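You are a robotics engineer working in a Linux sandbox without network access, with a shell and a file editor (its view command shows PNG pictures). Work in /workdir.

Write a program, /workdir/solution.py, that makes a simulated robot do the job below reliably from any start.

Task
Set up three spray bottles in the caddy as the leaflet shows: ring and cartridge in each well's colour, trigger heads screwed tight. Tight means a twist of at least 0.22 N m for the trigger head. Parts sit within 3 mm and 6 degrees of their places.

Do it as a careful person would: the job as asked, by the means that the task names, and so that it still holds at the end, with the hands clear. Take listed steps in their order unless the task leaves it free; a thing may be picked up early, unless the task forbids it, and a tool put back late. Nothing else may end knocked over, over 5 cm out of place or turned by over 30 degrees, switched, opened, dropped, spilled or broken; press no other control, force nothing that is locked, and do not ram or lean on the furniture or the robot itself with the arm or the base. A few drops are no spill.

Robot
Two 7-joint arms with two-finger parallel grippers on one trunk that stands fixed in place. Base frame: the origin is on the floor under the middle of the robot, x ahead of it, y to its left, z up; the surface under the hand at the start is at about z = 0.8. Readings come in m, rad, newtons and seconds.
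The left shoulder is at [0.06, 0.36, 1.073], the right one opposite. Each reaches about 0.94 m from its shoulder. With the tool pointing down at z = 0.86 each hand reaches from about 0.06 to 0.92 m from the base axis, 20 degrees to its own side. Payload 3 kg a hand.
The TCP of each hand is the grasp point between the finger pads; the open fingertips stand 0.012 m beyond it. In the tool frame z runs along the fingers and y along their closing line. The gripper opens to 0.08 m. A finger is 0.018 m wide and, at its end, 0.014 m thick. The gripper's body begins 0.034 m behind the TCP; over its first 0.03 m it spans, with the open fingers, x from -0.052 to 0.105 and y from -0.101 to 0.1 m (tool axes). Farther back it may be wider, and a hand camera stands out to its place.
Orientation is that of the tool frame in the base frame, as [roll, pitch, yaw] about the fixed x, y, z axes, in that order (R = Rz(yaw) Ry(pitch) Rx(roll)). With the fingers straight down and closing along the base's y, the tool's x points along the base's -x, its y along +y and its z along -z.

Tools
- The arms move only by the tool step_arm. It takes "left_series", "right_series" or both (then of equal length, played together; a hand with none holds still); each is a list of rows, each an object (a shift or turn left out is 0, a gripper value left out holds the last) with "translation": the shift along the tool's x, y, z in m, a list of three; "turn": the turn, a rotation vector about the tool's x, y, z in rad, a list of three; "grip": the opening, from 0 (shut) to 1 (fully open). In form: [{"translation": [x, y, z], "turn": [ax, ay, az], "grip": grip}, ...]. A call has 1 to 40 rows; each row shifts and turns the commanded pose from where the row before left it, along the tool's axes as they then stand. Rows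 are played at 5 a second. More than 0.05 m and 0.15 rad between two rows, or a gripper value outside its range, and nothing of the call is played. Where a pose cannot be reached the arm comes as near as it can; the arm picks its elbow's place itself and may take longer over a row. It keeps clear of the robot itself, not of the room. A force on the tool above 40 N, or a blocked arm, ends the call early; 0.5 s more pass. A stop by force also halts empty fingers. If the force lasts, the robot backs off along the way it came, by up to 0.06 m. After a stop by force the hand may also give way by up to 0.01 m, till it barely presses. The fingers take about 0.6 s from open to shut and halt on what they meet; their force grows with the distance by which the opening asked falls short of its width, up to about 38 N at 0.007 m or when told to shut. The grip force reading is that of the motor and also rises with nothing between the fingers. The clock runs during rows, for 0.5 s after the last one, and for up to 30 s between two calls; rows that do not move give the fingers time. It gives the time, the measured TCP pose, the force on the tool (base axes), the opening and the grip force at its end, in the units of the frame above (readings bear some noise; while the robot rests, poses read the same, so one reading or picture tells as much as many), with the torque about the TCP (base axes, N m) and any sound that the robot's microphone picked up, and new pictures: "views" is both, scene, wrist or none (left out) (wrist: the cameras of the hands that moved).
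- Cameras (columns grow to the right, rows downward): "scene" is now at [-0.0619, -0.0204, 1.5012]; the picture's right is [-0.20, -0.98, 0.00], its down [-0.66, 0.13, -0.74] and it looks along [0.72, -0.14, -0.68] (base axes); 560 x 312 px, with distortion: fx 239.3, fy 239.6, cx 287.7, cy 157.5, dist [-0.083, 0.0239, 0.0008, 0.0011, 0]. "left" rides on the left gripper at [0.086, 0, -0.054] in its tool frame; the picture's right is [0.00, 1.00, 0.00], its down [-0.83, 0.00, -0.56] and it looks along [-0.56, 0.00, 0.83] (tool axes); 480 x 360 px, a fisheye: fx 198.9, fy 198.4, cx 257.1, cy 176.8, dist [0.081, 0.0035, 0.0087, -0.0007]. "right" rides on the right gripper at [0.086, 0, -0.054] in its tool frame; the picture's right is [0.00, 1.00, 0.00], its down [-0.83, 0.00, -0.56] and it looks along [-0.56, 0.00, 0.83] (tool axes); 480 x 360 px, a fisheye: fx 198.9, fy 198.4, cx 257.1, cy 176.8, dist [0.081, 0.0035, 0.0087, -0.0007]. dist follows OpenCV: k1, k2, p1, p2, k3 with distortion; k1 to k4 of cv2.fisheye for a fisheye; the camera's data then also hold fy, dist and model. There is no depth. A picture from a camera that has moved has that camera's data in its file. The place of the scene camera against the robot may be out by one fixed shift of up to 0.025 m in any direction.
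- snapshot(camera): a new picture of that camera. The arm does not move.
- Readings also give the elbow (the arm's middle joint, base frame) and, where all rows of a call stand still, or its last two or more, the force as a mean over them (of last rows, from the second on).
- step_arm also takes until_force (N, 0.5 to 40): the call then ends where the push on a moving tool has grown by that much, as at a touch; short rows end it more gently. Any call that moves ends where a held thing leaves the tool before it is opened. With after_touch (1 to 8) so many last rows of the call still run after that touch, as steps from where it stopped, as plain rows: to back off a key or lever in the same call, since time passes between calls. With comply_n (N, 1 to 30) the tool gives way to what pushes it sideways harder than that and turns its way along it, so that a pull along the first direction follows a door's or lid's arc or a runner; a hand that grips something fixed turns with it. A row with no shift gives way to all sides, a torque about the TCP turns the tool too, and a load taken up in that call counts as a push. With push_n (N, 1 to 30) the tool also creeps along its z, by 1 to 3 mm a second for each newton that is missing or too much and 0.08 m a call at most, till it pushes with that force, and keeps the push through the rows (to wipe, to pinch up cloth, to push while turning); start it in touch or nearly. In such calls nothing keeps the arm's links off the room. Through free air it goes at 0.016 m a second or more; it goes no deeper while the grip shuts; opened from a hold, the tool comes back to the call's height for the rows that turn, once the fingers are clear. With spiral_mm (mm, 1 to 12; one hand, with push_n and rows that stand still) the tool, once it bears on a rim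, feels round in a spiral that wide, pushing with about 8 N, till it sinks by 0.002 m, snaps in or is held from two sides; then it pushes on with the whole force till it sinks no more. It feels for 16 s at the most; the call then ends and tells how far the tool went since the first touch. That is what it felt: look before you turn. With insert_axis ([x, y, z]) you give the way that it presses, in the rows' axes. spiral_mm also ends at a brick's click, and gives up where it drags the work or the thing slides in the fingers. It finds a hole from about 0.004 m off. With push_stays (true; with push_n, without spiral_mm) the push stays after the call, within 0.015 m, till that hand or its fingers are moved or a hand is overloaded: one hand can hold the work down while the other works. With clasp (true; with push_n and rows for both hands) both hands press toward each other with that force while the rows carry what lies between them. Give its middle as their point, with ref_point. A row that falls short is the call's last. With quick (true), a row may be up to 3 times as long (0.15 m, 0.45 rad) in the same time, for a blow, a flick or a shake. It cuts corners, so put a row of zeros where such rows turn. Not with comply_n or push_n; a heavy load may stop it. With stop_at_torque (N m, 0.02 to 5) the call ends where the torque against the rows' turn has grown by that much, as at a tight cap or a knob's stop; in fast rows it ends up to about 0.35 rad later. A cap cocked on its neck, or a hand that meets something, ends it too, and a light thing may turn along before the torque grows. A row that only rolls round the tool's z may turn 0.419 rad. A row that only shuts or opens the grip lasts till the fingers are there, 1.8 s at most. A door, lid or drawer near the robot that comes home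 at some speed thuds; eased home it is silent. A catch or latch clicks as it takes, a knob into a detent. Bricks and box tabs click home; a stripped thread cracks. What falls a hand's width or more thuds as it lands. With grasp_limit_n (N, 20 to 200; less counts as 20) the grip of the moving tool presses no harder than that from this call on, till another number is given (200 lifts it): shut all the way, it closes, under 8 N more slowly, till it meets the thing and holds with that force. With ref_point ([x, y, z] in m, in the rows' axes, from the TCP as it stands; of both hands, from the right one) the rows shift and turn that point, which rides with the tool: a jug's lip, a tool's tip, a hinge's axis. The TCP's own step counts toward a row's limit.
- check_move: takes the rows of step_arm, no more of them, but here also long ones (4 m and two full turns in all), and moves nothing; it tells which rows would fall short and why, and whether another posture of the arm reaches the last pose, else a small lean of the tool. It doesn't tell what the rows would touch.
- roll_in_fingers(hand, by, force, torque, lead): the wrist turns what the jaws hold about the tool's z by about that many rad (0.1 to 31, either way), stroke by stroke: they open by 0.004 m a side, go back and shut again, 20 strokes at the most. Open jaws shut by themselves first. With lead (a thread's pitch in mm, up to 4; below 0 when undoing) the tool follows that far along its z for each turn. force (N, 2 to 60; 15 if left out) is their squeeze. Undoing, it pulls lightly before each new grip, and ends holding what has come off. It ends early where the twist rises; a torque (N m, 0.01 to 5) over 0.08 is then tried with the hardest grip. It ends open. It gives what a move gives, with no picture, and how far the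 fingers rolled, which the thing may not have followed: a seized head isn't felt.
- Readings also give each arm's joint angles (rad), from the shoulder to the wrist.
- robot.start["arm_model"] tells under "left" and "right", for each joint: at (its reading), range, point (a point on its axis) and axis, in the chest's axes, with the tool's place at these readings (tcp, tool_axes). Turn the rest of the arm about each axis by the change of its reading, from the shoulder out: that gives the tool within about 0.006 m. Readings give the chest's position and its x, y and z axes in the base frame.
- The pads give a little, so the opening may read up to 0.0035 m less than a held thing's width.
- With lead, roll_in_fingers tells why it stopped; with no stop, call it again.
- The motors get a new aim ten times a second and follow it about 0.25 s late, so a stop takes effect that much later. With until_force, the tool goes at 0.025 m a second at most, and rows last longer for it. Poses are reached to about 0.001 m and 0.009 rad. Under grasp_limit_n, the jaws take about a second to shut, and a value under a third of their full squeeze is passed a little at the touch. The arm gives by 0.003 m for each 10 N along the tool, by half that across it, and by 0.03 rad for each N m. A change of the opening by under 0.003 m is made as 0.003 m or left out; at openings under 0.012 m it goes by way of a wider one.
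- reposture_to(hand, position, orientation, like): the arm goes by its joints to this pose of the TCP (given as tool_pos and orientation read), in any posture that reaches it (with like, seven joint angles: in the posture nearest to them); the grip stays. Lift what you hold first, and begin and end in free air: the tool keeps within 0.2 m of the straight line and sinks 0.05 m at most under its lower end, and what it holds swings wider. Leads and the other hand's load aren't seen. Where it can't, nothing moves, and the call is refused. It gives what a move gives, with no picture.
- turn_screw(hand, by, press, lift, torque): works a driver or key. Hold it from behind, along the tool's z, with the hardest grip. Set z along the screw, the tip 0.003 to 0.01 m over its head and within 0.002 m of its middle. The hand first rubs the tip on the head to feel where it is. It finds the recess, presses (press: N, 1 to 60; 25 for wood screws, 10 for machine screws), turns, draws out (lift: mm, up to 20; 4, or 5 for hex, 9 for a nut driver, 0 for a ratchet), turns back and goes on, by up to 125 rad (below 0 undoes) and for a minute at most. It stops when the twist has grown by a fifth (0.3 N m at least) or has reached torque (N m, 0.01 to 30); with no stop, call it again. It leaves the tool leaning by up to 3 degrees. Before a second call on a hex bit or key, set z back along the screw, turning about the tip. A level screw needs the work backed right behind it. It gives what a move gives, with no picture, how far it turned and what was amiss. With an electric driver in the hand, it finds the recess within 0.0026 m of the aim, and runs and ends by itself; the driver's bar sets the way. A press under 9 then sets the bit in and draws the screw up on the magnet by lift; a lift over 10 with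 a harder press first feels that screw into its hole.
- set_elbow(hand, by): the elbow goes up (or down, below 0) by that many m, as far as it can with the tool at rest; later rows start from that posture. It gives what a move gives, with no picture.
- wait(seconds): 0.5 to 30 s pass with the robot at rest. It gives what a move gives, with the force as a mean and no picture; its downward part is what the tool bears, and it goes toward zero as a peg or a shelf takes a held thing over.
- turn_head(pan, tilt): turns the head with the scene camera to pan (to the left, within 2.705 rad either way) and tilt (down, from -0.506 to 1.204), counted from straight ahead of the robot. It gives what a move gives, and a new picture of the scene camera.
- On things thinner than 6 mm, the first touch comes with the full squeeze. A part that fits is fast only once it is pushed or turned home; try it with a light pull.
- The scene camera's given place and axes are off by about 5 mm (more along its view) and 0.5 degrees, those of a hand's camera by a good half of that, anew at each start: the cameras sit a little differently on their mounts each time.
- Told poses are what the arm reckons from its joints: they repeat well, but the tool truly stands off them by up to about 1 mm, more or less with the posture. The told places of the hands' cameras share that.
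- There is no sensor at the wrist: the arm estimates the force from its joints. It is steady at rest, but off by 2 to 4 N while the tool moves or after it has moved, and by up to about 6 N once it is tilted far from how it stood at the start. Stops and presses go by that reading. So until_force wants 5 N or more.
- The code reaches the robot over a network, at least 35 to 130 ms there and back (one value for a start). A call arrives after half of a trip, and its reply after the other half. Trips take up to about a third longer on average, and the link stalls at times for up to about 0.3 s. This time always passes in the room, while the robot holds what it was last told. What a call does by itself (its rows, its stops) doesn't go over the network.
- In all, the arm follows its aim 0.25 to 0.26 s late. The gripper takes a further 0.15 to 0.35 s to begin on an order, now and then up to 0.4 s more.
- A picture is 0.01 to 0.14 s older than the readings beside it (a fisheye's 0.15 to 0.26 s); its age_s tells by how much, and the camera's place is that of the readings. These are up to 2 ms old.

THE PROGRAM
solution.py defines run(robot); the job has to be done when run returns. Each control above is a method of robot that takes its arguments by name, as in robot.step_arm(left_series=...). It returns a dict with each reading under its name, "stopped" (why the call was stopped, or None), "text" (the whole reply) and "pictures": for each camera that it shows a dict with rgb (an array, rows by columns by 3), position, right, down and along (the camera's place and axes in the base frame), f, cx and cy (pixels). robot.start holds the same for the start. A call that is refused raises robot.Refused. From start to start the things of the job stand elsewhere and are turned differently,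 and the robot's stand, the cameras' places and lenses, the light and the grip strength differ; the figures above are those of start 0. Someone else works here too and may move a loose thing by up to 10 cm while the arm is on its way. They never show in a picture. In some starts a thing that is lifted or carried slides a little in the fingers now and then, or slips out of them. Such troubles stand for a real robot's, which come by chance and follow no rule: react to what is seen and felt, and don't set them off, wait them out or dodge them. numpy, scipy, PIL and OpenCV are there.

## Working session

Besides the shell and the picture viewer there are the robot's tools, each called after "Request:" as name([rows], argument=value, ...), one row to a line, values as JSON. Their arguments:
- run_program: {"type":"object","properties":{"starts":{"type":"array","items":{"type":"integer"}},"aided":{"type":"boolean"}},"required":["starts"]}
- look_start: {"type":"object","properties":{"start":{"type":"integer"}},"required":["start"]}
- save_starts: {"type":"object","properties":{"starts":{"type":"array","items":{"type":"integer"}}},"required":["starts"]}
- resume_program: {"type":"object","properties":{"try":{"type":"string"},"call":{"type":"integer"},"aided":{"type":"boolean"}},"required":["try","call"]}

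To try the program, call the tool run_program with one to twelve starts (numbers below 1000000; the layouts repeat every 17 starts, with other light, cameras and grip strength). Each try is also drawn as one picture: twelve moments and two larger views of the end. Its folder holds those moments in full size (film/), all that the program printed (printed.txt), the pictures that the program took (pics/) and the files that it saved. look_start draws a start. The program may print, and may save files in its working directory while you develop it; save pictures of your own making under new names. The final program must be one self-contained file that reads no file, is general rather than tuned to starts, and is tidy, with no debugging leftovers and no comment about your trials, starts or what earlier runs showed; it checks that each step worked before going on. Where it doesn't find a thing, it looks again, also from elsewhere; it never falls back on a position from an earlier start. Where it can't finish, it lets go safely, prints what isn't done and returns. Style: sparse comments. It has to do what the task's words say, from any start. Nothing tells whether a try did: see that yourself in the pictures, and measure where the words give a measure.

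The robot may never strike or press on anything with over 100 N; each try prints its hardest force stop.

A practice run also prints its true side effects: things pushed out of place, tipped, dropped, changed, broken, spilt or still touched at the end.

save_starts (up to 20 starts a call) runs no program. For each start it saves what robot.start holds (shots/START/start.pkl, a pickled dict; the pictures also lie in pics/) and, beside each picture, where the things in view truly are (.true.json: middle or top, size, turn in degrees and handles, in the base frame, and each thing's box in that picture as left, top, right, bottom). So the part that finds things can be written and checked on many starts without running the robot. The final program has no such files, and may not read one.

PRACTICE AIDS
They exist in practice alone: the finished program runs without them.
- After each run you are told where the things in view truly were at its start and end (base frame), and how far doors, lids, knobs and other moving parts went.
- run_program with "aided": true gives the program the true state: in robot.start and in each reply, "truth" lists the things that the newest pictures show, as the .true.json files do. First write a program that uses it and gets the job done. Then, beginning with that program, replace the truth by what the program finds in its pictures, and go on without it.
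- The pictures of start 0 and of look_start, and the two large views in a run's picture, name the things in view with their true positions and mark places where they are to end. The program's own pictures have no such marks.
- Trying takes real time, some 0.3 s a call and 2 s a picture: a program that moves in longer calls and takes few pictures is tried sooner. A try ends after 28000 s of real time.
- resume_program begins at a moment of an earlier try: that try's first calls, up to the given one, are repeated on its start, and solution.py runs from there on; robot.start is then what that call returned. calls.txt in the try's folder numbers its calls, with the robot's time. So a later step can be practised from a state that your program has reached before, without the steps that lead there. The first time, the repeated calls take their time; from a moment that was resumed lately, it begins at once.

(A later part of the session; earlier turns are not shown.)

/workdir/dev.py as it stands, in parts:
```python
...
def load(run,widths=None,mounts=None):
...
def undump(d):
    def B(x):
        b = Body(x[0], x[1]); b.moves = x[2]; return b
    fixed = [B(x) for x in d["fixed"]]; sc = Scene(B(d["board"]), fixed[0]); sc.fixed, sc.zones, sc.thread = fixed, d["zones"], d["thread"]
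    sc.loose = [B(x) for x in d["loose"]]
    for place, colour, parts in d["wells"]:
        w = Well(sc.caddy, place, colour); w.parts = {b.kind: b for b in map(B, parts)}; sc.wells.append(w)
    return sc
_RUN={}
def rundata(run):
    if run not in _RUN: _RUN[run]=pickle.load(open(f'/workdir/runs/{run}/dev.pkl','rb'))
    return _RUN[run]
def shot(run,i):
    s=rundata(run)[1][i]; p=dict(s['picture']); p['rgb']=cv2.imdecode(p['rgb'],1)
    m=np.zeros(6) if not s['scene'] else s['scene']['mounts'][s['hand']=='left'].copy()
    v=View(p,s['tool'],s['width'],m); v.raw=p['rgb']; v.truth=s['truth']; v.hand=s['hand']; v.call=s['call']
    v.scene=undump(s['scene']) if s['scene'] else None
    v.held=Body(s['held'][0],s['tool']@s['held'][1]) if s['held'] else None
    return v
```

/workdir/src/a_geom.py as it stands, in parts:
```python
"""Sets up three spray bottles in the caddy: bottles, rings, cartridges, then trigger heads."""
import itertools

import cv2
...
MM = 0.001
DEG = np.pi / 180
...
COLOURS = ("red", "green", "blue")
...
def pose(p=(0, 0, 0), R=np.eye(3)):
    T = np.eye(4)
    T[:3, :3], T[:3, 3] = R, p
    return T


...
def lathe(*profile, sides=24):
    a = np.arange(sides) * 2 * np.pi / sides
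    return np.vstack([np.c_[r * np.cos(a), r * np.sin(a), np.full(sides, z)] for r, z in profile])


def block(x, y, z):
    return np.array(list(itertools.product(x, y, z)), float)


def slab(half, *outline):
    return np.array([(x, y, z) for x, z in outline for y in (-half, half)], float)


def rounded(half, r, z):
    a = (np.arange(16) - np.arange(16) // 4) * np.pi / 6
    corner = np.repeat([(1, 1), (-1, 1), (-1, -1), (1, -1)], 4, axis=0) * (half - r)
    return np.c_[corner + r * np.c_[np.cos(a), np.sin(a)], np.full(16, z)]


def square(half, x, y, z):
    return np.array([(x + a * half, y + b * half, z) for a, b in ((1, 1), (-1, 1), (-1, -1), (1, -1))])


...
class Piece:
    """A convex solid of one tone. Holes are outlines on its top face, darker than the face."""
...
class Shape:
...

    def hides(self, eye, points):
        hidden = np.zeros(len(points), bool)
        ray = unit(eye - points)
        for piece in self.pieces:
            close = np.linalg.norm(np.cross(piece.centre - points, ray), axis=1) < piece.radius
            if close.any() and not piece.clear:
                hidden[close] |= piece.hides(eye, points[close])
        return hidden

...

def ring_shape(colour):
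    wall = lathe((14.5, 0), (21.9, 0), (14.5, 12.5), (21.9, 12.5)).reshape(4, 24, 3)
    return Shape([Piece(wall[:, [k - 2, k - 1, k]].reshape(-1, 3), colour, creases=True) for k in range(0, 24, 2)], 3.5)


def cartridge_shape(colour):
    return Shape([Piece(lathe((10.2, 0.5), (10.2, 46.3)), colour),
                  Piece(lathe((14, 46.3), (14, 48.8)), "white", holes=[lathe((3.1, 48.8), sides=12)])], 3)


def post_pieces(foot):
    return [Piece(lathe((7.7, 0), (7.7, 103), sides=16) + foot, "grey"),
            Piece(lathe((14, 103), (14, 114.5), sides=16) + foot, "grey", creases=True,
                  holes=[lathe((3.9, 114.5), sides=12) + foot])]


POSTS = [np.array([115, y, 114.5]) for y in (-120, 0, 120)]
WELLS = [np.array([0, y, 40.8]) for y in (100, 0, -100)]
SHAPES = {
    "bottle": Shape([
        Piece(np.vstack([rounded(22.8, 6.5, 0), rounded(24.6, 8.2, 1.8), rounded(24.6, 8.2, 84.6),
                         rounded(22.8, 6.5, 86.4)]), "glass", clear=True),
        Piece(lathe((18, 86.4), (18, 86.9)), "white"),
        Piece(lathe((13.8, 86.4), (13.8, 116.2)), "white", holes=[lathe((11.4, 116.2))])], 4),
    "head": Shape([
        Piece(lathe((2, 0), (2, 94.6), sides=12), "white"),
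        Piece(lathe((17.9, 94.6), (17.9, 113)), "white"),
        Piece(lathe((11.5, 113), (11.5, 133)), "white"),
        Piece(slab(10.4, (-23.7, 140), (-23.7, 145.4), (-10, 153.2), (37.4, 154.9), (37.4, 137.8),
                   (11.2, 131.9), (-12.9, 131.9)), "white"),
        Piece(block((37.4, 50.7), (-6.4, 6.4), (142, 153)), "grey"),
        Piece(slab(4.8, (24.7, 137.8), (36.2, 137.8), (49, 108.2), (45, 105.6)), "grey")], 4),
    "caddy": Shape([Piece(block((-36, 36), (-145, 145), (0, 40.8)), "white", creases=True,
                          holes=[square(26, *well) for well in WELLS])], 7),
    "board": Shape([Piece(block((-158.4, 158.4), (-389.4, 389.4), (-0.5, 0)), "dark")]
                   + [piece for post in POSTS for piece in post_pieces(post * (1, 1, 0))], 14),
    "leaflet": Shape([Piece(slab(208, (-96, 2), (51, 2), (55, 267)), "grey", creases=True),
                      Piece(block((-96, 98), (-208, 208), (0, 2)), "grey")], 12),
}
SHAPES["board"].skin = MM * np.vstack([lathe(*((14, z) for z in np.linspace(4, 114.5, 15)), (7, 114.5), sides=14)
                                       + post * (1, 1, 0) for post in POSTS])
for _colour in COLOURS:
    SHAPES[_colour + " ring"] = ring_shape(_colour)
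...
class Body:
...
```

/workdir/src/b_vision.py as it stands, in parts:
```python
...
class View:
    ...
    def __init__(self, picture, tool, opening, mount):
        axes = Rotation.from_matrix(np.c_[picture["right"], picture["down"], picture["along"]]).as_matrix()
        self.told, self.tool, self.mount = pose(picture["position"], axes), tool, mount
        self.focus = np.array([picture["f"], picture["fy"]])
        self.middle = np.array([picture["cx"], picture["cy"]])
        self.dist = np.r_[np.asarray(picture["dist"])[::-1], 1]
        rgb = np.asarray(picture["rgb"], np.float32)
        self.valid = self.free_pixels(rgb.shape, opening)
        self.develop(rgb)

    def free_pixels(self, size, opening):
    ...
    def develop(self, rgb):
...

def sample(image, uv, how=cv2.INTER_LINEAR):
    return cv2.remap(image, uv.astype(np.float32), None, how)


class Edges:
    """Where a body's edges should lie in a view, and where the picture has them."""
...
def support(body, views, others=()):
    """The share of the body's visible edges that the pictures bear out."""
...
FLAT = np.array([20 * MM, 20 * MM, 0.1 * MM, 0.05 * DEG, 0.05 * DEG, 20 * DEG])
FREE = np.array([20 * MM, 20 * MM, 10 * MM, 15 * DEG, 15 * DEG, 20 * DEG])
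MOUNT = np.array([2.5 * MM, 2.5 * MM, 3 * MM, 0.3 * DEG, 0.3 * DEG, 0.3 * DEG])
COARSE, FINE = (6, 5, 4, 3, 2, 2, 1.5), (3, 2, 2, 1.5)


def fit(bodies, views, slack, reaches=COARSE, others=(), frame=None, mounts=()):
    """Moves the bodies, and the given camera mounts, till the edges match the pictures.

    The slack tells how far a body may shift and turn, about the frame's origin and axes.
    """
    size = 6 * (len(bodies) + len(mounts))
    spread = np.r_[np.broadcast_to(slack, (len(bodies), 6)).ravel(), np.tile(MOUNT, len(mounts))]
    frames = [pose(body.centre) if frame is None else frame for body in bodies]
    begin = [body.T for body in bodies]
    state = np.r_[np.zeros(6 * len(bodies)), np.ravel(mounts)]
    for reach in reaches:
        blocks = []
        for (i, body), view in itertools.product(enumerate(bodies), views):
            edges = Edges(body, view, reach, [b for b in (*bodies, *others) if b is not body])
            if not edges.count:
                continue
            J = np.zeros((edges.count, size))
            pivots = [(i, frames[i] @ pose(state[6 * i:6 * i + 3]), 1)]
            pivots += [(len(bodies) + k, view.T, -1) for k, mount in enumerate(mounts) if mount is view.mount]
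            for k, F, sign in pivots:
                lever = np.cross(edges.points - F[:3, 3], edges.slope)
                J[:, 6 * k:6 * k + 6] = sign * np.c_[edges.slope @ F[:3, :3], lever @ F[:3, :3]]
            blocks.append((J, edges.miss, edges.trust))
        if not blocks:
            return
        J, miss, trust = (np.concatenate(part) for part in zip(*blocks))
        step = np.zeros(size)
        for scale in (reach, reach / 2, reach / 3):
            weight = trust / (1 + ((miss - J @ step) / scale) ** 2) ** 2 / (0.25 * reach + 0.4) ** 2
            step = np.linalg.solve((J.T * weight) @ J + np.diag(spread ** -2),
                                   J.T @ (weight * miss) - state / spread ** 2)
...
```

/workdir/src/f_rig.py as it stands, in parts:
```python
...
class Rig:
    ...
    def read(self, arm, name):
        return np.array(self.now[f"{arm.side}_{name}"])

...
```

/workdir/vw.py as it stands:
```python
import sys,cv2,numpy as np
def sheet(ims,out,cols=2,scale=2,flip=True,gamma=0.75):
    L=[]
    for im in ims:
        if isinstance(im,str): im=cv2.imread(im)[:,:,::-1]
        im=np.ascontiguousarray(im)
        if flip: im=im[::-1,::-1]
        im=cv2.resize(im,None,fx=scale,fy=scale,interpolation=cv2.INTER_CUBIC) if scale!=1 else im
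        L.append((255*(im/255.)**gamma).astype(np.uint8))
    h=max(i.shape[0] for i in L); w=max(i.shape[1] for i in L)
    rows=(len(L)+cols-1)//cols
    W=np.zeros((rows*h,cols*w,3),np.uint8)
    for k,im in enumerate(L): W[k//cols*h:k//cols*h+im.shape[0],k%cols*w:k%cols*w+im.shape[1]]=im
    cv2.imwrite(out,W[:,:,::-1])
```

```bash
cd /workdir; cat dev.py mock.py ba.py; cat t18.py
```

```text
import pickle,glob,os,time,sys
import numpy as np, cv2
np.set_printoptions(suppress=True,linewidth=200,precision=4)
for f in sorted(glob.glob('/workdir/src/*.py')): exec(compile(open(f).read(),f,'exec'))
from vw import sheet
def load(run,widths=None,mounts=None):
    if isinstance(run,int): run=os.path.basename((glob.glob(f'/workdir/runs/018_start{run}')+glob.glob(f'/workdir/runs/019_start{run}'))[0])
    S=pickle.load(open(f'/workdir/runs/{run}/shots.pkl','rb'))
    M=mounts or {'left':np.zeros(6),'right':np.zeros(6)}
    V=[]
    for i,s in enumerate(S):
        v=View(s,pose(*s['tool']),0.08 if widths is None else widths[i],M[s['hand']]); v.raw=s['rgb']; v.tag=s['tag']; v.truth=s['truth']; v.hand=s['hand']; V.append(v)
    th={(t['name'],tuple(t['centre'])):t for s in S for t in (s['truth'] or [])}
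    return V,M,list(th.values())
def draw(v,bodies,k=3,crop=None,others=(),found=False,gamma=0.75):
    im=cv2.resize((255*np.clip(v.rgb/1.3,0,1)**gamma).astype(np.uint8),None,fx=k,fy=k,interpolation=cv2.INTER_CUBIC)
    for b in bodies:
        e=Edges(b,v,2,[o for o in list(bodies)+list(others) if o is not b])
        if not e.count: continue
        for p,n,m,t in zip(e.uv,e.normal,e.miss,e.trust):
            cv2.circle(im,tuple(np.round(((p+.5)*k-.5)*4).astype(int)),3,(255,255,0) if t*np.exp(-(m/.9)**2)>.4 else (255,0,255),-1,shift=2)
    if crop is not None:
        c,r=crop; c=v.project(np.array(c)); im=cv2.getRectSubPix(im,(int(2*r*k),int(2*r*k)),tuple(map(float,c*k)))
    return im
def undump(d):
    def B(x):
        b = Body(x[0], x[1]); b.moves = x[2]; return b
    fixed = [B(x) for x in d["fixed"]]; sc = Scene(B(d["board"]), fixed[0]); sc.fixed, sc.zones, sc.thread = fixed, d["zones"], d["thread"]
    sc.loose = [B(x) for x in d["loose"]]
    for place, colour, parts in d["wells"]:
        w = Well(sc.caddy, place, colour); w.parts = {b.kind: b for b in map(B, parts)}; sc.wells.append(w)
    return sc
_RUN={}
def rundata(run):
    if run not in _RUN: _RUN[run]=pickle.load(open(f'/workdir/runs/{run}/dev.pkl','rb'))
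    return _RUN[run]
def shot(run,i):
    s=rundata(run)[1][i]; p=dict(s['picture']); p['rgb']=cv2.imdecode(p['rgb'],1)
    m=np.zeros(6) if not s['scene'] else s['scene']['mounts'][s['hand']=='left'].copy()
    v=View(p,s['tool'],s['width'],m); v.raw=p['rgb']; v.truth=s['truth']; v.hand=s['hand']; v.call=s['call']
    v.scene=undump(s['scene']) if s['scene'] else None
    v.held=Body(s['held'][0],s['tool']@s['held'][1]) if s['held'] else None
    return v
from pl import *
import warnings,traceback
class Mock:
    class Refused(Exception): pass
    def __init__(s,start):
        s.start=start; s.now={k:v for k,v in start.items() if k not in('pictures',)}; s.A={k:Arm(k,start) for k in('left','right')}; s.n=0; s.short=0
    def set(s,h,q):
        T=s.A[h].forward(q[None])[0][0]; s.now[h+'_joint angles']=q; s.now[h+'_tool_pos']=T[:3,3]; s.now[h+'_orientation']=Rotation.from_matrix(T[:3,:3]).as_euler('xyz')
    def out(s,stop=None): s.n+=1; return dict(s.now,stopped=stop)
    def reposture_to(s,hand,position,orientation,like): s.set(hand,np.array(like)); return s.out()
    def wait(s,seconds): return s.out()
    def step_arm(s,**k):
        h='left' if 'left_series' in k else 'right'; a=s.A[h]; q=np.array(s.now[h+'_joint angles']); T=a.forward(q[None])[0][0]
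        for i,r in enumerate(k[h+'_series']):
            t,w=np.array(r.get('translation',[0,0,0.])),np.array(r.get('turn',[0,0,0.]))
            assert np.linalg.norm(t)<=.05 and np.linalg.norm(w)<=(.419 if not w[:2].any() and not t.any() else .15),r
            T=T@twist(np.r_[t,w])
            if 'grip' in r: assert 0<=r['grip']<=1; s.now[h+'_gripper_width']=r['grip']*.08 or s.job.plan.width-.0015
            if t.any(): q,e=a.inverse(T[None],q[None],5,0); q=q[0]; s.short=max(s.short,e[0])
            else: q=q+np.eye(7)[6]*w[2]
        s.set(h,q); return s.out('torque' if 'stop_at_torque' in k and abs(k[h+'_series'][0]['turn'][2])<.06 else None)
class J(Job):
    def survey(self):
        for arm in self.arms: self.park(arm)
        self.scene=self.given; self.scene.zones=[]; self.views_all_over()
    def sighted(self,body,*a):
        b=body.at(body.T); b.score=1; return b
    def sits(self,*a): return True
    def check_grip(self,v): pass
    def tighten(self,arm): return True
    def review(self,around=None): self.views_all_over() if around is None else self.views_around(around)
    def choose(self):
        t=time.time(); p=super().choose(); self.tc+=time.time()-t; T,P=p.pick@p.hold,p.place@p.shut
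        rel=lambda x:'(%d,%d)'%tuple((x-self.scene.board.T[:3,3])[:2]*1000)
        if p.goal.kind!='well' or p.cost>12: self.o+=f' {p.body.name[0]}{p.body.kind[0].upper()}{rel(p.body.centre)}>{p.goal.kind}{rel(p.place[:3,3]) if p.goal.kind=="mat" else ""}{p.arm.side[0]}{"R%d"%(p.width*1000) if p.rough else ""} c{p.cost:.0f};'
        return p
Rig.look=lambda self,arm:None
warnings.simplefilter('ignore')
if __name__=='__main__':
  for s in map(int,sys.argv[1:]):
    arms,sc=scene(s); r=Mock(pickle.load(open(f'shots/{s}/start.pkl','rb'))); j=r.job=J(r); j.given=sc; j.o=''; j.tc=0; t=time.time()
    import io,contextlib; f=io.StringIO()
    with contextlib.redirect_stdout(f):
        try: j.run()
        except Exception: print(traceback.format_exc()[-700:])
    L=f.getvalue().strip().split('\n'); L=list(dict.fromkeys(L))
    print(f'== {s} calls {r.n} short {r.short*1000:.1f} {time.time()-t:.0f}s ({j.tc:.0f})',j.o,'|'.join(L).replace('All three bottles are set up.','OK'),flush=True)
from dev import *
import scipy.sparse as sp, scipy.sparse.linalg as sl
def ring(c,d):
    wall = lathe((d[0], 0), (d[1], d[2]), (d[0], d[3]), (d[1], d[4])).reshape(4, 24, 3)
    return Shape([Piece(wall[:, [k - 2, k - 1, k]].reshape(-1, 3), c, creases=True) for k in range(0, 24, 2)], 3.5)
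def cart(c,d):
    return Shape([Piece(lathe((d[0]-d[7], d[1]),(d[0], d[1]+1.5), (d[0], d[3])), c), Piece(lathe((d[2], d[3]), (d[2], d[4])), "white", holes=[lathe((d[5], d[6]), sides=12)])], 3)
def bottle(d):
    return Shape([Piece(np.vstack([rounded(d[0]-d[2], d[1]-d[2], 0), rounded(d[0], d[1], d[2]), rounded(d[0], d[1], d[3]-d[4]), rounded(d[0]-d[4], d[1]-d[4], d[3])]), "glass", clear=True),
        Piece(lathe((d[5], d[6]-.5), (d[5], d[6])), "white"), Piece(lathe((d[7], d[6]-.5), (d[8], d[9])), "white", holes=[lathe((d[10], d[9]))])], 4)
def head(d):
    o=np.reshape(d[7:23],(-1,2)); m=o.mean(0); n=unit(np.roll(o,-1,0)-o)[:,::-1]*(-1,1); n2=n+np.roll(n,1,0); inner=o-d[6]*n2/np.sum(n2*n,1)[:,None]
    return Shape([Piece(lathe((d[0], 0), (d[0], d[2]), sides=12), "white"), Piece(lathe((d[1], d[2]), (d[1], d[3])), "white"), Piece(lathe((d[4], d[3]), (d[4], 133)), "white"),
        Piece(np.vstack([slab(d[5]-d[6],*o),slab(d[5],*inner)]), "white"), Piece(block((37, d[23]), (-d[24], d[24]), (d[25], d[26])), "grey"),
        Piece(slab(d[27], (d[28], 137.8), (d[29], 137.8), (d[30], d[31]), (d[32], d[33])), "grey")], 4)
def caddy(d): return Shape([Piece(block((-d[0], d[0]), (-d[1], d[1]), (0, d[2])), "white", creases=True, holes=[square(d[3], 0,y,d[2]) for y in (100,0,-100)])], 7)
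def board(d):
    P=[Piece(block((-d[0], d[0]), (-d[1], d[1]), (-0.5, 0)), "dark")]
    for y in (-d[8],0,d[8]):
        foot=np.array([d[7],y,0]); P+=[Piece(lathe((d[2], 0), (d[2], d[4]), sides=16) + foot, "grey"), Piece(lathe((d[3], d[4]), (d[3], d[5]), sides=16) + foot, "grey", creases=True, holes=[lathe((d[6], d[5]), sides=12) + foot])]
    return Shape(P,14)
def pads(d,gap=40):
    sh=Shape([Piece(block((-d[0],d[4]),(s*(gap+1),s*(gap+d[1])),(d[2],d[3])),'dark') for s in (-1,1)],1.5)
    k=abs(sh.point[:,1])>(gap+2)*MM
    for a in ('point','tangent','face1','face2','out','mark','channel'): setattr(sh,a,getattr(sh,a)[k])
    return sh
DIM=dict(ring=[14.5,21.9,.3,12.8,10.5],cartridge=[10.3,.3,13.7,46.3,48.8,3.1,47.9,.8],bottle=[24.8,8.2,1.8,86.4,1.8,18,86.9,13.8,13.8,116.2,11.4],
  head=[2,17.9,94.6,113,11.5,10.4,1.2,-23.7,141,-22.5,146,-15,152,-8,153.8,37.4,154.9,37.4,137.8,11.2,131.9,-12.9,131.9,50.7,6.4,142,153,4.8,24.7,36.2,49,108.2,45,105.6],
  caddy=[36,145,40.8,26],board=[158.4,389.4,7.7,14,103,114.5,3.9,115,120],pads=[9,9,-5,10,9])
SIG={k:np.full(len(v),1.) for k,v in DIM.items()}; SIG['pads']*=2; SIG['pads'][[0,4]]=.3; SIG['caddy'][2]=.3; SIG['board'][5]=.4
DIM={k:np.array(v,float) for k,v in DIM.items()}; DIM0={k:v.copy() for k,v in DIM.items()}
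def make(name,d):
    w=name.split(); return {'ring':ring,'cartridge':cart}[w[1]](w[0],d) if len(w)>1 else globals()[name](d)
ALL=['bottle','head','caddy','board','pads']+[f'{c} {k}' for c in COLOURS for k in ('ring','cartridge')]
_skin=Piece.skin; Piece.skin=lambda s,step:s.corners
def build():
    for n in ALL:
        d=DIM[n.split()[-1]]; sh=SHAPES[n]=make(n,d); J=np.zeros((len(sh.point),3,len(d)))
        for k in range(len(d)):
            p=make(n,d+1e-3*np.eye(len(d))[k]).point; q=p[cKDTree(p).query(sh.point)[1]]; g=(q-sh.point)/1e-3; g[np.linalg.norm(g,axis=1)>5*MM]=0; J[:,:,k]=g
        sh.J=J; sh.tree=cKDTree(sh.point)
KEY={"caddy": "bottle caddy", "board": "bottle caddy board", "bottle": "square bottle", "head": "trigger head"}
def match(b,truth,tol=.014):
    key=KEY.get(b.name); L=[t for t in truth or [] if (t["name"] == key if key else t["name"].startswith(b.name.split()[0]) and t["name"].endswith(b.kind))]
    L=[t for t in L if np.linalg.norm((b.centre-t['centre'])[:2 if b.kind=='board' else 3])<tol]
    return L[0] if L else None
VIEWS=[]; INST={}; MOUNTS={}
def inst(run,b,t,held=None):
    key=(run,b.name,tuple(t['centre']),t['yaw'],held)
    if key not in INST:
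        n=Body(b.name,b.T.copy()); n.t=t; n.held=held is not None; n.up=t['tilt']<=(1 if n.held else 0) and b.kind!='head'
        if n.up:
            yaw=heading(b.T[:3,0]); yaw+=wrap(t['yaw']*DEG-yaw,np.pi/2) if b.kind in('bottle','caddy','board') else 0
            z=MAT if b.kind in('caddy','board') or abs(t['foot_top_z'][0]-MAT)<.0011 else t['centre'][2]-b.shape.centre[2]
            n.T=pose(np.r_[t['centre'][:2],z])@turn(Z,yaw); n.exact=z==MAT
        elif n.held: n.T=shift(t['centre']-b.centre,1)@n.T
        n.T0=n.T.copy(); n.x=np.zeros(6); INST[key]=n
    return INST[key]
def add(run,v,bodies,held=None,i=0):
    v.mount=MOUNTS.setdefault((run,v.hand),v.mount.copy()); v.mkey=(run,v.hand); v.arm=np.zeros(6); v.told0=v.told.copy(); v.run=run; v.i=i
    v.bodies=[inst(run,b,t) for b in bodies for t in [match(b,v.truth)] if t]
    if held is not None:
        t=match(held,v.truth,.02)
        if t and (t['tilt']<=1 or abs(t['tilt']-lean(held.T)/DEG)<3.5): v.bodies.append(inst(run,held,t,i))
        else: return
    v.tones=v.tones.astype(np.float16); v.rgb=v.rgb.astype(np.float16); v.valid=v.valid.astype(np.uint8); v.raw=None; VIEWS.append(v)
def finger(run,hand,ps,tool):
    p=dict(ps[0]); p['rgb']=np.mean([x['rgb'] for x in ps],0); v=View(p,tool,.08,MOUNTS[run,hand]); v.valid[:]=1; v.mkey=(run,hand); v.arm=None; v.run=run; v.i=-1
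    b=Body('pads',tool.copy()); b.x=None; v.bodies=[b]; VIEWS.append(v)
def gather(runs,old):
    for run in runs:
        ST,SH=rundata(run); first=undump(ST[0]); seen=set()
        for i,s in enumerate(SH[:66]):
            k=tuple(np.round(s['tool'][:3].ravel(),2))
            if k in seen or i==0: continue
            seen.add(k); v=shot(run,i); sc=first if s['call']<=ST[0]['call'] else v.scene
            v.mount[:]=ST[0]['mounts'][v.hand=='left']
            add(run,v,[sc.board,sc.caddy]+sc.loose+sc.seated(),v.held,i)
        for h in ('right','left'):
            ss=[s for s in SH[:11] if s['hand']==h]
            finger(run,h,[dict(s['picture'],rgb=cv2.imdecode(s['picture']['rgb'],1)) for s in ss],ss[0]['tool'])
        _RUN.clear()
    D=pickle.load(open('fing.pkl','rb'))
    for s in old:
        V,M,th=load(s); B=[Body(n,T) for n,T in pickle.load(open(f'lay/{s}.pkl','rb')) if n!='leaflet']
        for _,h,p,tool,m in [d for d in D if d[0]==s]: M[h][:]=m
        for v in V: add(s,v,B)
        for _,h,p,tool,m in [d for d in D if d[0]==s]: finger(s,h,[p],tool)
from dev import _RUN
import dev
def step(reach,dims=True):
    idx={}; n=0
    def slot(k,size):
        nonlocal n
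        if k not in idx: idx[k]=np.arange(n,n+size); n+=size
        return idx[k]
    R,C,Vv,g=[],[],[],{}
    def put(ix,H,b):
        R.append(np.repeat(ix,len(ix))); C.append(np.tile(ix,len(ix))); Vv.append(H.ravel())
        for i,x in zip(ix,b): g[i]=g.get(i,0)+x
    stat={}
    for v in VIEWS:
        w=v.__class__.__new__(v.__class__); w.__dict__.update(v.__dict__)
        for a in ('rgb','tones','valid'): setattr(w,a,getattr(v,a).astype(np.float32))
        if v.arm is not None: w.told=v.tool@twist(v.arm)@inv(v.tool)@v.told0
        for b in v.bodies:
            b.shape=SHAPES[b.name]; dist=np.linalg.norm(b.centre-w.T[:3,3])
            if dist>(.33 if b.kind in PARTS else .6): continue
            e=Edges(b,w,reach*(2 if dist<.13 or b.name=='pads' else 1),[o for o in v.bodies if o is not b])
            if e.count<12: continue
            def blk(F,sign): return sign*np.c_[e.slope@F[:3,:3],np.cross(e.points-F[:3,3],e.slope)@F[:3,:3]]
            k=b.shape.tree.query(carry(inv(b.T),e.points))[1]
            J=[blk(w.T,-1),np.einsum('ni,nij->nj',e.slope@b.T[:3,:3],b.shape.J[k])*dims]; ix=[slot(v.mkey,6),slot(b.kind,len(DIM[b.kind]))]
            if v.arm is not None: J+=[blk(v.tool,-1),blk(pose(b.centre),1)]; ix+=[slot(id(v),6),slot(id(b),6)]
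            J=np.hstack(J); r=reach*(2 if dist<.13 or b.name=='pads' else 1)
            wt=e.trust/(1+(e.miss/(r/2))**2)**2/.7**2*min(1,60/e.count)*(3 if b.name=='pads' else 1)
            put(np.concatenate(ix),(J.T*wt)@J,J.T@(wt*e.miss))
            stat.setdefault(b.kind+('H' if getattr(b,'held',0) else 'n' if dist<.19 else ''),[]).append(np.sum(e.trust*np.exp(-(e.miss/.9)**2))/np.minimum(e.length,1).sum())
    def prior(k,x,s):
        if k in idx: put(idx[k],np.diag(1/np.asarray(s)**2),-np.asarray(x)/np.asarray(s)**2)
    for k,m in MOUNTS.items(): prior(k,m,MOUNT)
    for k in DIM: prior(k,DIM[k]-DIM0[k],SIG[k])
    for v in VIEWS:
        if v.arm is not None: prior(id(v),v.arm,[.6*MM]*3+[.08*DEG]*3)
    for b in INST.values():
        round_=b.kind in('ring','cartridge')
        if b.up: s=[.35*MM,.35*MM,(.1 if b.exact else .35)*MM]+[(.6 if b.held else .1)*DEG]*2+[(.4 if b.kind in('bottle',) or round_ else .2)*DEG]
        else: s=[3*MM]*3+[8*DEG]*3
        prior(id(b),b.x,s)
        if not b.up and id(b) in idx:
            c0=np.array({'head':(13.5,0,77.5)}.get(b.kind,b.shape.centre/MM))*MM; arm=b.T[:3,:3]@(c0-b.shape.centre); J=np.c_[np.eye(3),-np.cross(np.eye(3),arm)]; ix=idx[id(b)]
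            if b.kind=='head':
                J=np.c_[J,b.T[:3,:3]*MM]; ix=np.r_[ix,slot('hc',3)]; arm=arm+b.T[:3,:3]@HC*MM
            put(ix,J.T@J/(.4*MM)**2,J.T@(b.t['centre']-b.centre-arm)/(.4*MM)**2)
    prior('hc',HC,[3,3,3])
    H=sp.coo_matrix((np.concatenate(Vv),(np.concatenate(R),np.concatenate(C))),(n,n)).tocsc(); s=1/np.sqrt(H.diagonal()); Sd=sp.diags(s)
    x=s*sl.spsolve((Sd@H@Sd).tocsc(),s*np.array([g.get(i,0) for i in range(n)]))
    for k,m in MOUNTS.items(): m+=x[idx[k]] if k in idx else 0
    for k in DIM: DIM[k]+=x[idx[k]]
    HC[:]+=x[idx['hc']]
    for v in VIEWS:
        if id(v) in idx: v.arm+=x[idx[id(v)]]
    for b in INST.values():
        if id(b) in idx: d=x[idx[id(b)]]; b.x+=d; F=pose(b.centre); b.T=F@twist(d)@inv(F)@b.T
    print(reach,{k:(len(a),round(float(np.mean(a)),2)) for k,a in sorted(stat.items())},flush=True)
HC=np.zeros(3)
if __name__=='__main__':
    build(); gather(['021_start10','021_start16','022_start5','022_start8','022_start16'],[0,1,2,3,6,7,9,12,13,14]); print(len(VIEWS),len(INST),flush=True)
    for r,d in ((4,0),(3,0),(3,1),(2.5,1),(2,1),(2,1),(1.5,1),(1.5,1),(1.5,1)): step(r,d); build()
    for k in DIM: print(k,np.round(DIM[k],1).tolist())
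    M=np.array(list(MOUNTS.values())); print('hc',HC,'mount',M.mean(0)/MOUNT*(2.5,2.5,3,.3,.3,.3),M.std(0)/MOUNT*(2.5,2.5,3,.3,.3,.3))
    A=np.array([v.arm for v in VIEWS if v.arm is not None]); print('arm',A.mean(0)*1000,A.std(0)*1000)
    pickle.dump((DIM,MOUNTS,[(v.run,v.i,v.mkey[1],v.tool,v.arm) for v in VIEWS],{k:b.T for k,b in INST.items()}),open('ba.pkl','wb'))
from dev import *
from scipy.optimize import least_squares
D=pickle.load(open('fing.pkl','rb'))
def pads(x,y,z0,z1,gap=40):
    sh=Shape([Piece(block((-x,x),(s*(gap+1),s*(gap+y)),(z0,z1)),'dark') for s in (-1,1)],1.5)
    k=abs(sh.point[:,1])>(gap+2)*MM
    for a in ('point','tangent','face1','face2','out','mark','channel'): setattr(sh,a,getattr(sh,a)[k])
    return sh
VS=[]
for s,h,p,tool,m in D:
    v=View(p,tool,.08,np.zeros(6)); v.valid[:]=1; v.sm=m; v.s=s; v.h=h; VS.append(v)
def run(dims,nominal=False):
    SHAPES['pads']=pads(*dims); out=[]
    for v in VS:
        v.mount[:]=0; b=Body('pads',v.tool.copy())
        fit([b],[v],np.array([5*MM]*3+[.01*DEG]*2+[.5*DEG]),(8,6,4,3,2,1.5),frame=v.told)
        d=(inv(v.told)@b.T@inv(v.tool)@v.told); out.append(np.r_[-d[:3,3]*1000,-rotvec(d[:3,:3])[2]/DEG,support(b,[v])])
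    return np.array(out)
if __name__=='__main__':
    from scipy.optimize import minimize
    r=minimize(lambda d:-run(d)[::2,4].mean(),[8.8,9,-5.5,10],method='Nelder-Mead',options=dict(maxfev=40,initial_simplex=np.array([8.8,9,-5.5,10])+np.vstack([np.zeros(4),.8*np.eye(4)])))
    print(r.x,r.fun); o=run(r.x)
    for v,x in zip(VS,o): print(v.s,v.h[0],np.round(x,2),'scene',np.round(v.sm[:3]*1000,1),np.round(v.sm[3:]/DEG,2),'told',np.round((inv(v.told)@v.tool@np.array([.086,0,-.054,1]))[:3]*1000,1))
    print(o.mean(0),o.std(0))
```

```bash
cd /workdir; cp -r src src_022; python - <<'E'
import re
p='src/a_geom.py'; s=open(p).read()
a=s.index('def ring_shape'); b=s.index('for _colour in COLOURS:')
new='''def ring_shape(colour):
    wall = lathe((14.7, 0), (21.7, 0), (14.7, 12.4), (21.7, 12)).reshape(4, 24, 3)
    return Shape([Piece(wall[:, [k - 2, k - 1, k]].reshape(-1, 3), colour, creases=True) for k in range(0, 24, 2)], 3.5)


def cartridge_shape(colour):
    return Shape([Piece(lathe((8.8, 0), (10.7, 1.2), (10.7, 47.2)), colour),
                  Piece(lathe((13.6, 47.2), (13.6, 48.6)), "white", holes=[lathe((3.1, 47.9), sides=12)])], 3)


def post_pieces(foot):
    return [Piece(lathe((7.9, 0), (7.9, 101), sides=16) + foot, "grey"),
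            Piece(lathe((13.9, 101), (13.9, 113), sides=16) + foot, "grey", creases=True,
                  holes=[lathe((3.8, 113), sides=12) + foot])]


def pads_shape():
    """The outer edges of the open fingers' dark pads, in the tool frame."""
    shape = Shape([Piece(block((-9.6, 9.6), (41 * side, 49.2 * side), (-4.6, 9.4)), "dark") for side in (-1, 1)], 1.5)
    return shape.only(abs(shape.point[:, 1]) > 42 * MM)


POSTS = [np.array([115, y, 0]) for y in (-120, 0, 120)]
WELLS = [np.array([0, y, 39.2]) for y in (100, 0, -100)]
SHAPES = {
    "bottle": Shape([
        Piece(np.vstack([rounded(24.7, 9.3, 0), rounded(24.7, 9.3, 83.4), rounded(23.2, 7.8, 84.9)]), "glass", clear=True),
        Piece(lathe((18, 85.1), (18, 85.6)), "white"),
        Piece(lathe((13.4, 85.1), (13.8, 115.4)), "white", holes=[lathe((11.4, 115.4))])], 4),
    "head": Shape([
        Piece(lathe((1.9, 0), (1.9, 93.3), sides=12), "white"),
        Piece(lathe((17.8, 93.3), (17.8, 111.5)), "white"),
        Piece(lathe((11.6, 111.5), (11.6, 133)), "white"),
        Piece(slab(9.1, (-24.5, 139.6), (-23, 143.6), (-15.4, 151.3), (-8.1, 152.3), (37.2, 154.6), (37.4, 137.7),
                   (12.6, 130.5), (-14.1, 130.7)), "white"),
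        Piece(block((37, 50.6), (-6.1, 6.1), (140.2, 152.2)), "grey"),
        Piece(slab(4.7, (23.9, 137.8), (35.4, 137.8), (49, 106), (44.2, 104.6)), "grey")], 4),
    "caddy": Shape([Piece(block((-36, 36), (-144.9, 144.9), (0, 39.2)), "white", creases=True,
                          holes=[square(26, *well) for well in WELLS])], 7),
    "board": Shape([Piece(block((-157.5, 157.5), (-387.4, 387.4), (-0.5, 0)), "dark")]
                   + [piece for post in POSTS for piece in post_pieces(post)], 14),
    "leaflet": Shape([Piece(slab(208, (-96, 2), (51, 2), (55, 267)), "grey", creases=True),
                      Piece(block((-96, 98), (-208, 208), (0, 2)), "grey")], 12),
    "post": Shape(post_pieces(np.zeros(3))[1:], 2),
    "tube": Shape([Piece(lathe((1.9, 0), (1.9, 93.3), sides=24), "white")], 2),
    "pads": pads_shape(),
}
SHAPES["tube"].only(SHAPES["tube"].point[:, 2] < 30 * MM)
SHAPES["board"].skin = MM * np.vstack([lathe(*((14, z) for z in np.linspace(4, 114, 15)), (7, 114), sides=14) + post
                                       for post in POSTS])
'''
s=s[:a]+new+s[b:]
s=s.replace('''    def hides(self, eye, points):
        hidden = np.zeros''','''    def only(self, chosen):
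        """Keeps the chosen edge samples."""
        for name in ("point", "tangent", "face1", "face2", "out", "mark", "channel"):
            setattr(self, name, getattr(self, name)[chosen])
        return self

    def hides(self, eye, points):
        hidden = np.zeros''')
open(p,'w').write(s)

p='src/b_vision.py'; s=open(p).read()
s=s.replace('''        rgb = np.asarray(picture["rgb"], np.float32)
        self.valid = self.free_pixels(rgb.shape, opening)
        self.develop(rgb)
''','''        self.raw = np.asarray(picture["rgb"])
        self.valid = self.free_pixels(self.raw.shape, opening)
        self.develop(self.raw.astype(np.float32))
''')
s=s.replace('''def sample(image''','''def pad_view(views):
    """The mean of one camera's views with open fingers: it shows the pads against an even ground."""
    mean = copy.copy(views[0])
    mean.develop(np.mean([view.raw for view in views], 0, np.float32))
    mean.valid = np.ones_like(mean.valid)
    return mean


def sample(image''')
s=s.replace('''def fit(bodies, views, slack, reaches=COARSE, others=(), frame=None, mounts=()):
    """Moves the bodies, and the given camera mounts, till the edges match the pictures.

    The slack tells how far a body may shift and turn, about the frame's origin and axes.
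    """
''','''def fit(bodies, views, slack, reaches=COARSE, others=(), frame=None, pad_views=()):
    """Moves the bodies, and the mounts of the pad views' cameras, till the edges match the pictures.

    The slack tells how far a body may shift and turn, about the frame's origin and axes.
    """
    mounts = [view.mount for view in pad_views]
''')
s=s.replace('''        blocks = []
        for (i, body), view in itertools.product(enumerate(bodies), views):
            edges = Edges(body, view, reach, [b for b in (*bodies, *others) if b is not body])
            if not edges.count:
                continue
            J = np.zeros((edges.count, size))
            pivots = [(i, frames[i] @ pose(state[6 * i:6 * i + 3]), 1)]
''','''        sights = [(Edges(body, view, reach, [b for b in (*bodies, *others) if b is not body]), view,
                   [(i, frames[i] @ pose(state[6 * i:6 * i + 3]), 1)])
                  for (i, body), view in itertools.product(enumerate(bodies), views)]
        sights += [(Edges(Body("pads", view.tool), view, 1.5 * reach), view, []) for view in pad_views]
        blocks = []
        for edges, view, pivots in sights:
            if not edges.count:
                continue
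            J = np.zeros((edges.count, size))
''')
s=s.replace('''MOUNT = np.array([2.5 * MM, 2.5 * MM, 3 * MM, 0.3 * DEG, 0.3 * DEG, 0.3 * DEG])''','''MOUNT = np.array([2 * MM, 2 * MM, 3.5 * MM, 0.25 * DEG, 0.25 * DEG, 0.25 * DEG])''')
open(p,'w').write(s)
p='src/a_geom.py'; s=open(p).read(); s=s.replace('import itertools\n','import copy\nimport itertools\n'); open(p,'w').write(s)
E
cat > t19.py <<'E'
from dev import *
import dev
BA=pickle.load(open('ba.pkl','rb'))[1]
def calib(V,caddy,board,M):
    pv=[pad_view([v for v in V if v.hand==h]) for h in ('right','left')]
    fit([caddy,board],V,FLAT,pad_views=pv); fit([caddy,board],V,FLAT,FINE,pad_views=pv)
    return [support(Body('pads',p.tool),[p]) for p in pv]
f=np.array([1000]*3+[1/DEG]*3)
np.set_printoptions(precision=1)
E=[]
for run in ['021_start10','021_start16','022_start5','022_start8','022_start16',0,1,2,3,6,7,9,12,13,14]:
    M={'left':np.zeros(6),'right':np.zeros(6)}
    if isinstance(run,int):
        V,M,th=load(run); B={n:Body(n,T) for n,T in pickle.load(open(f'lay/{run}.pkl','rb'))}; caddy,board=B['caddy'],B['board']
    else:
        ST,SH=rundata(run); sc=undump(ST[0]); caddy,board=sc.caddy,sc.board; V=[shot(run,i) for i in range(1,11)]
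        for v in V: v.mount=M[v.hand]
    t=time.time(); s=calib(V,caddy,board,M)
    e=[(M[h]-BA[run,h])*f for h in ('right','left')]; E+=e
    print(run,np.round(s,2).tolist(),e[0][:3],e[1][:3],'%.2f %.2f %.1fs'%(support(caddy,V),support(board,V,[caddy]),time.time()-t)); dev._RUN.clear()
np.set_printoptions(precision=2); print(np.mean(E,0),np.std(E,0))
E
python t19.py
```

```text
021_start10 [0.65, 0.49] [ 1.8 -0.2  0.1] [ 0.7 -0.2  0.7] 0.79 0.69 2.7s
021_start16 [0.54, 0.25] [ 0.8 -1.8 -1.1] [-1.  -0.2 -0. ] 0.67 0.71 2.2s
022_start5 [0.51, 0.46] [ 0.5 -1.3 -0.7] [-0.8 -0.5 -0.8] 0.83 0.75 2.2s
022_start8 [0.51, 0.63] [ 0.2 -0.8 -0.9] [-0.4 -0.4 -0.6] 0.78 0.71 1.9s
022_start16 [0.73, 0.23] [ 1.2 -2.2 -0.6] [-1.5 -0.1  0.2] 0.68 0.73 2.5s
0 [0.48, 0.74] [ 0.2 -0.9 -0.3] [ 0.2  0.1 -0.3] 0.83 0.74 2.1s
1 [0.25, 0.29] [0.1 2.1 1.4] [ 0.9  2.4 -0.3] 0.81 0.74 2.3s
2 [0.28, 0.83] [ 1.4 -0.1 -0.2] [-0.1 -0.2 -0.4] 0.83 0.71 2.1s
3 [0.44, 0.48] [0.8 1.2 1.2] [0.9 0.6 0.9] 0.87 0.73 2.5s
6 [0.57, 0.69] [-0.5  0.7  0.5] [0.4 0.3 0.1] 0.83 0.72 2.9s
7 [0.3, 0.83] [-0.1  2.5  1.1] [-3.  -4.8  0.3] 0.75 0.66 3.0s
9 [0.24, 0.39] [-1.1  1.7  0.3] [1.3 1.9 2. ] 0.79 0.69 3.0s
12 [0.65, 0.79] [ 0.9 -0.3 -0.9] [0.5 0.2 0.3] 0.71 0.69 2.3s
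13 [0.86, 0.29] [-0.1  0.1 -0.2] [ 0.1  1.  -1.3] 0.77 0.69 2.1s
14 [0.09, 0.76] [ 1.5  0.9 -0. ] [ 0.2 -0.  -0.1] 0.82 0.73 2.4s
[ 0.19  0.05  0.01 -0.02 -0.03  0.04] [0.99 1.44 0.76 0.17 0.11 0.14]
```

```bash
cd /workdir; python - <<'E'
p='src/b_vision.py'; s=open(p).read()
s=s.replace('''            blocks.append((J, edges.miss, edges.trust))''','''            blocks.append((J, edges.miss, edges.trust * (PAD_WEIGHT if view in pad_views else 1)))''')
s=s.replace('''COARSE, FINE =''','''PAD_WEIGHT = 30  # the pads ride with the camera, so their edges are free of the arm's errors
COARSE, FINE =''')
open(p,'w').write(s)
E
python t19.py; sed -i 's/^PAD_WEIGHT = 30/PAD_WEIGHT = 100/' src/b_vision.py; python t19.py
```

```text
021_start10 [0.95, 0.93] [ 2.1 -1.1 -0.2] [-0.   0.1  0.1] 0.76 0.67 2.6s
021_start16 [0.96, 0.95] [ 0.7 -2.8 -1.6] [ 0.5 -0.   0. ] 0.63 0.69 2.8s
022_start5 [0.94, 0.95] [ 0.3 -2.3 -1.1] [ 0.4 -0.1  0.1] 0.77 0.73 2.5s
022_start8 [0.92, 0.96] [-0.4 -1.6 -0.9] [ 0.4 -0.   0.1] 0.74 0.69 2.9s
022_start16 [0.96, 0.95] [ 1.  -2.8 -1. ] [ 0.6 -0.   0. ] 0.65 0.71 2.8s
0 [0.96, 0.96] [ 0.   0.2 -0.1] [ 0.4 -0.   0.1] 0.81 0.72 2.7s
1 [0.96, 0.94] [-0.2 -0.2  0.1] [-0.6 -0.2  0.1] 0.76 0.66 2.9s
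2 [0.96, 0.96] [-0.4  0.1  0. ] [-0.   0.2 -0. ] 0.80 0.65 2.7s
3 [0.95, 0.96] [-0.1 -0.1  0. ] [-0.4 -0.   0. ] 0.82 0.67 2.7s
6 [0.95, 0.96] [0.2 0.  0. ] [ 0.2 -0.3  0.1] 0.80 0.70 2.8s
7 [0.95, 0.94] [ 0.  -0.3  0.1] [-3.2 -5.2  0.3] 0.71 0.60 2.9s
9 [0.94, 0.93] [ 0.2 -0.3  0.1] [-0.6 -0.1 -0. ] 0.73 0.63 2.4s
12 [0.95, 0.96] [-0.   0.1 -0. ] [ 0.4  0.5 -0.2] 0.71 0.66 2.9s
13 [0.95, 0.95] [ 0.   0.1 -0. ] [ 0.2 -0.2  0.1] 0.74 0.68 3.0s
14 [0.93, 0.93] [-0.2 -0.   0.1] [-0.1  0.4 -0.1] 0.74 0.67 2.4s
[ 0.05 -0.53 -0.13 -0.11 -0.01  0.03] [0.79 1.21 0.43 0.18 0.14 0.1 ]
021_start10 [0.95, 0.94] [ 2.1 -1.1 -0.3] [-0.   0.2  0. ] 0.75 0.66 2.7s
021_start16 [0.97, 0.96] [ 0.6 -2.8 -1.6] [ 0.5  0.1 -0. ] 0.63 0.69 2.7s
022_start5 [0.95, 0.95] [ 0.2 -2.4 -1.1] [ 0.4 -0.1  0. ] 0.76 0.73 2.4s
022_start8 [0.95, 0.96] [-0.4 -1.7 -0.9] [ 0.4 -0.   0.1] 0.72 0.67 2.6s
022_start16 [0.97, 0.96] [ 0.9 -2.9 -1. ] [0.6 0.  0. ] 0.64 0.70 2.6s
0 [0.96, 0.96] [-0.   0.2 -0.1] [ 0.4 -0.   0.1] 0.81 0.72 2.4s
1 [0.96, 0.94] [-0.3 -0.2  0. ] [-0.5 -0.2  0.1] 0.75 0.66 2.2s
2 [0.96, 0.97] [-0.4  0.1  0. ] [-0.   0.2  0. ] 0.79 0.65 2.3s
3 [0.96, 0.96] [-0.2 -0.1 -0. ] [-0.4 -0.   0. ] 0.81 0.67 2.0s
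6 [0.96, 0.96] [0.2 0.  0. ] [ 0.2 -0.3  0.1] 0.80 0.70 2.2s
7 [0.96, 0.95] [ 0.  -0.3  0.1] [-3.1 -5.2  0.3] 0.70 0.59 2.3s
9 [0.95, 0.94] [ 0.2 -0.3  0.1] [-0.5 -0.2  0. ] 0.71 0.61 2.4s
12 [0.96, 0.96] [-0.1  0.2  0. ] [ 0.4  0.5 -0.2] 0.70 0.65 2.5s
13 [0.95, 0.95] [0.1 0.1 0. ] [ 0.2 -0.2  0.1] 0.74 0.68 2.9s
14 [0.95, 0.94] [-0.2 -0.1  0.1] [-0.1  0.4 -0.1] 0.70 0.64 2.9s
[ 0.04 -0.53 -0.14 -0.1  -0.01  0.01] [0.76 1.23 0.42 0.19 0.13 0.08]
```

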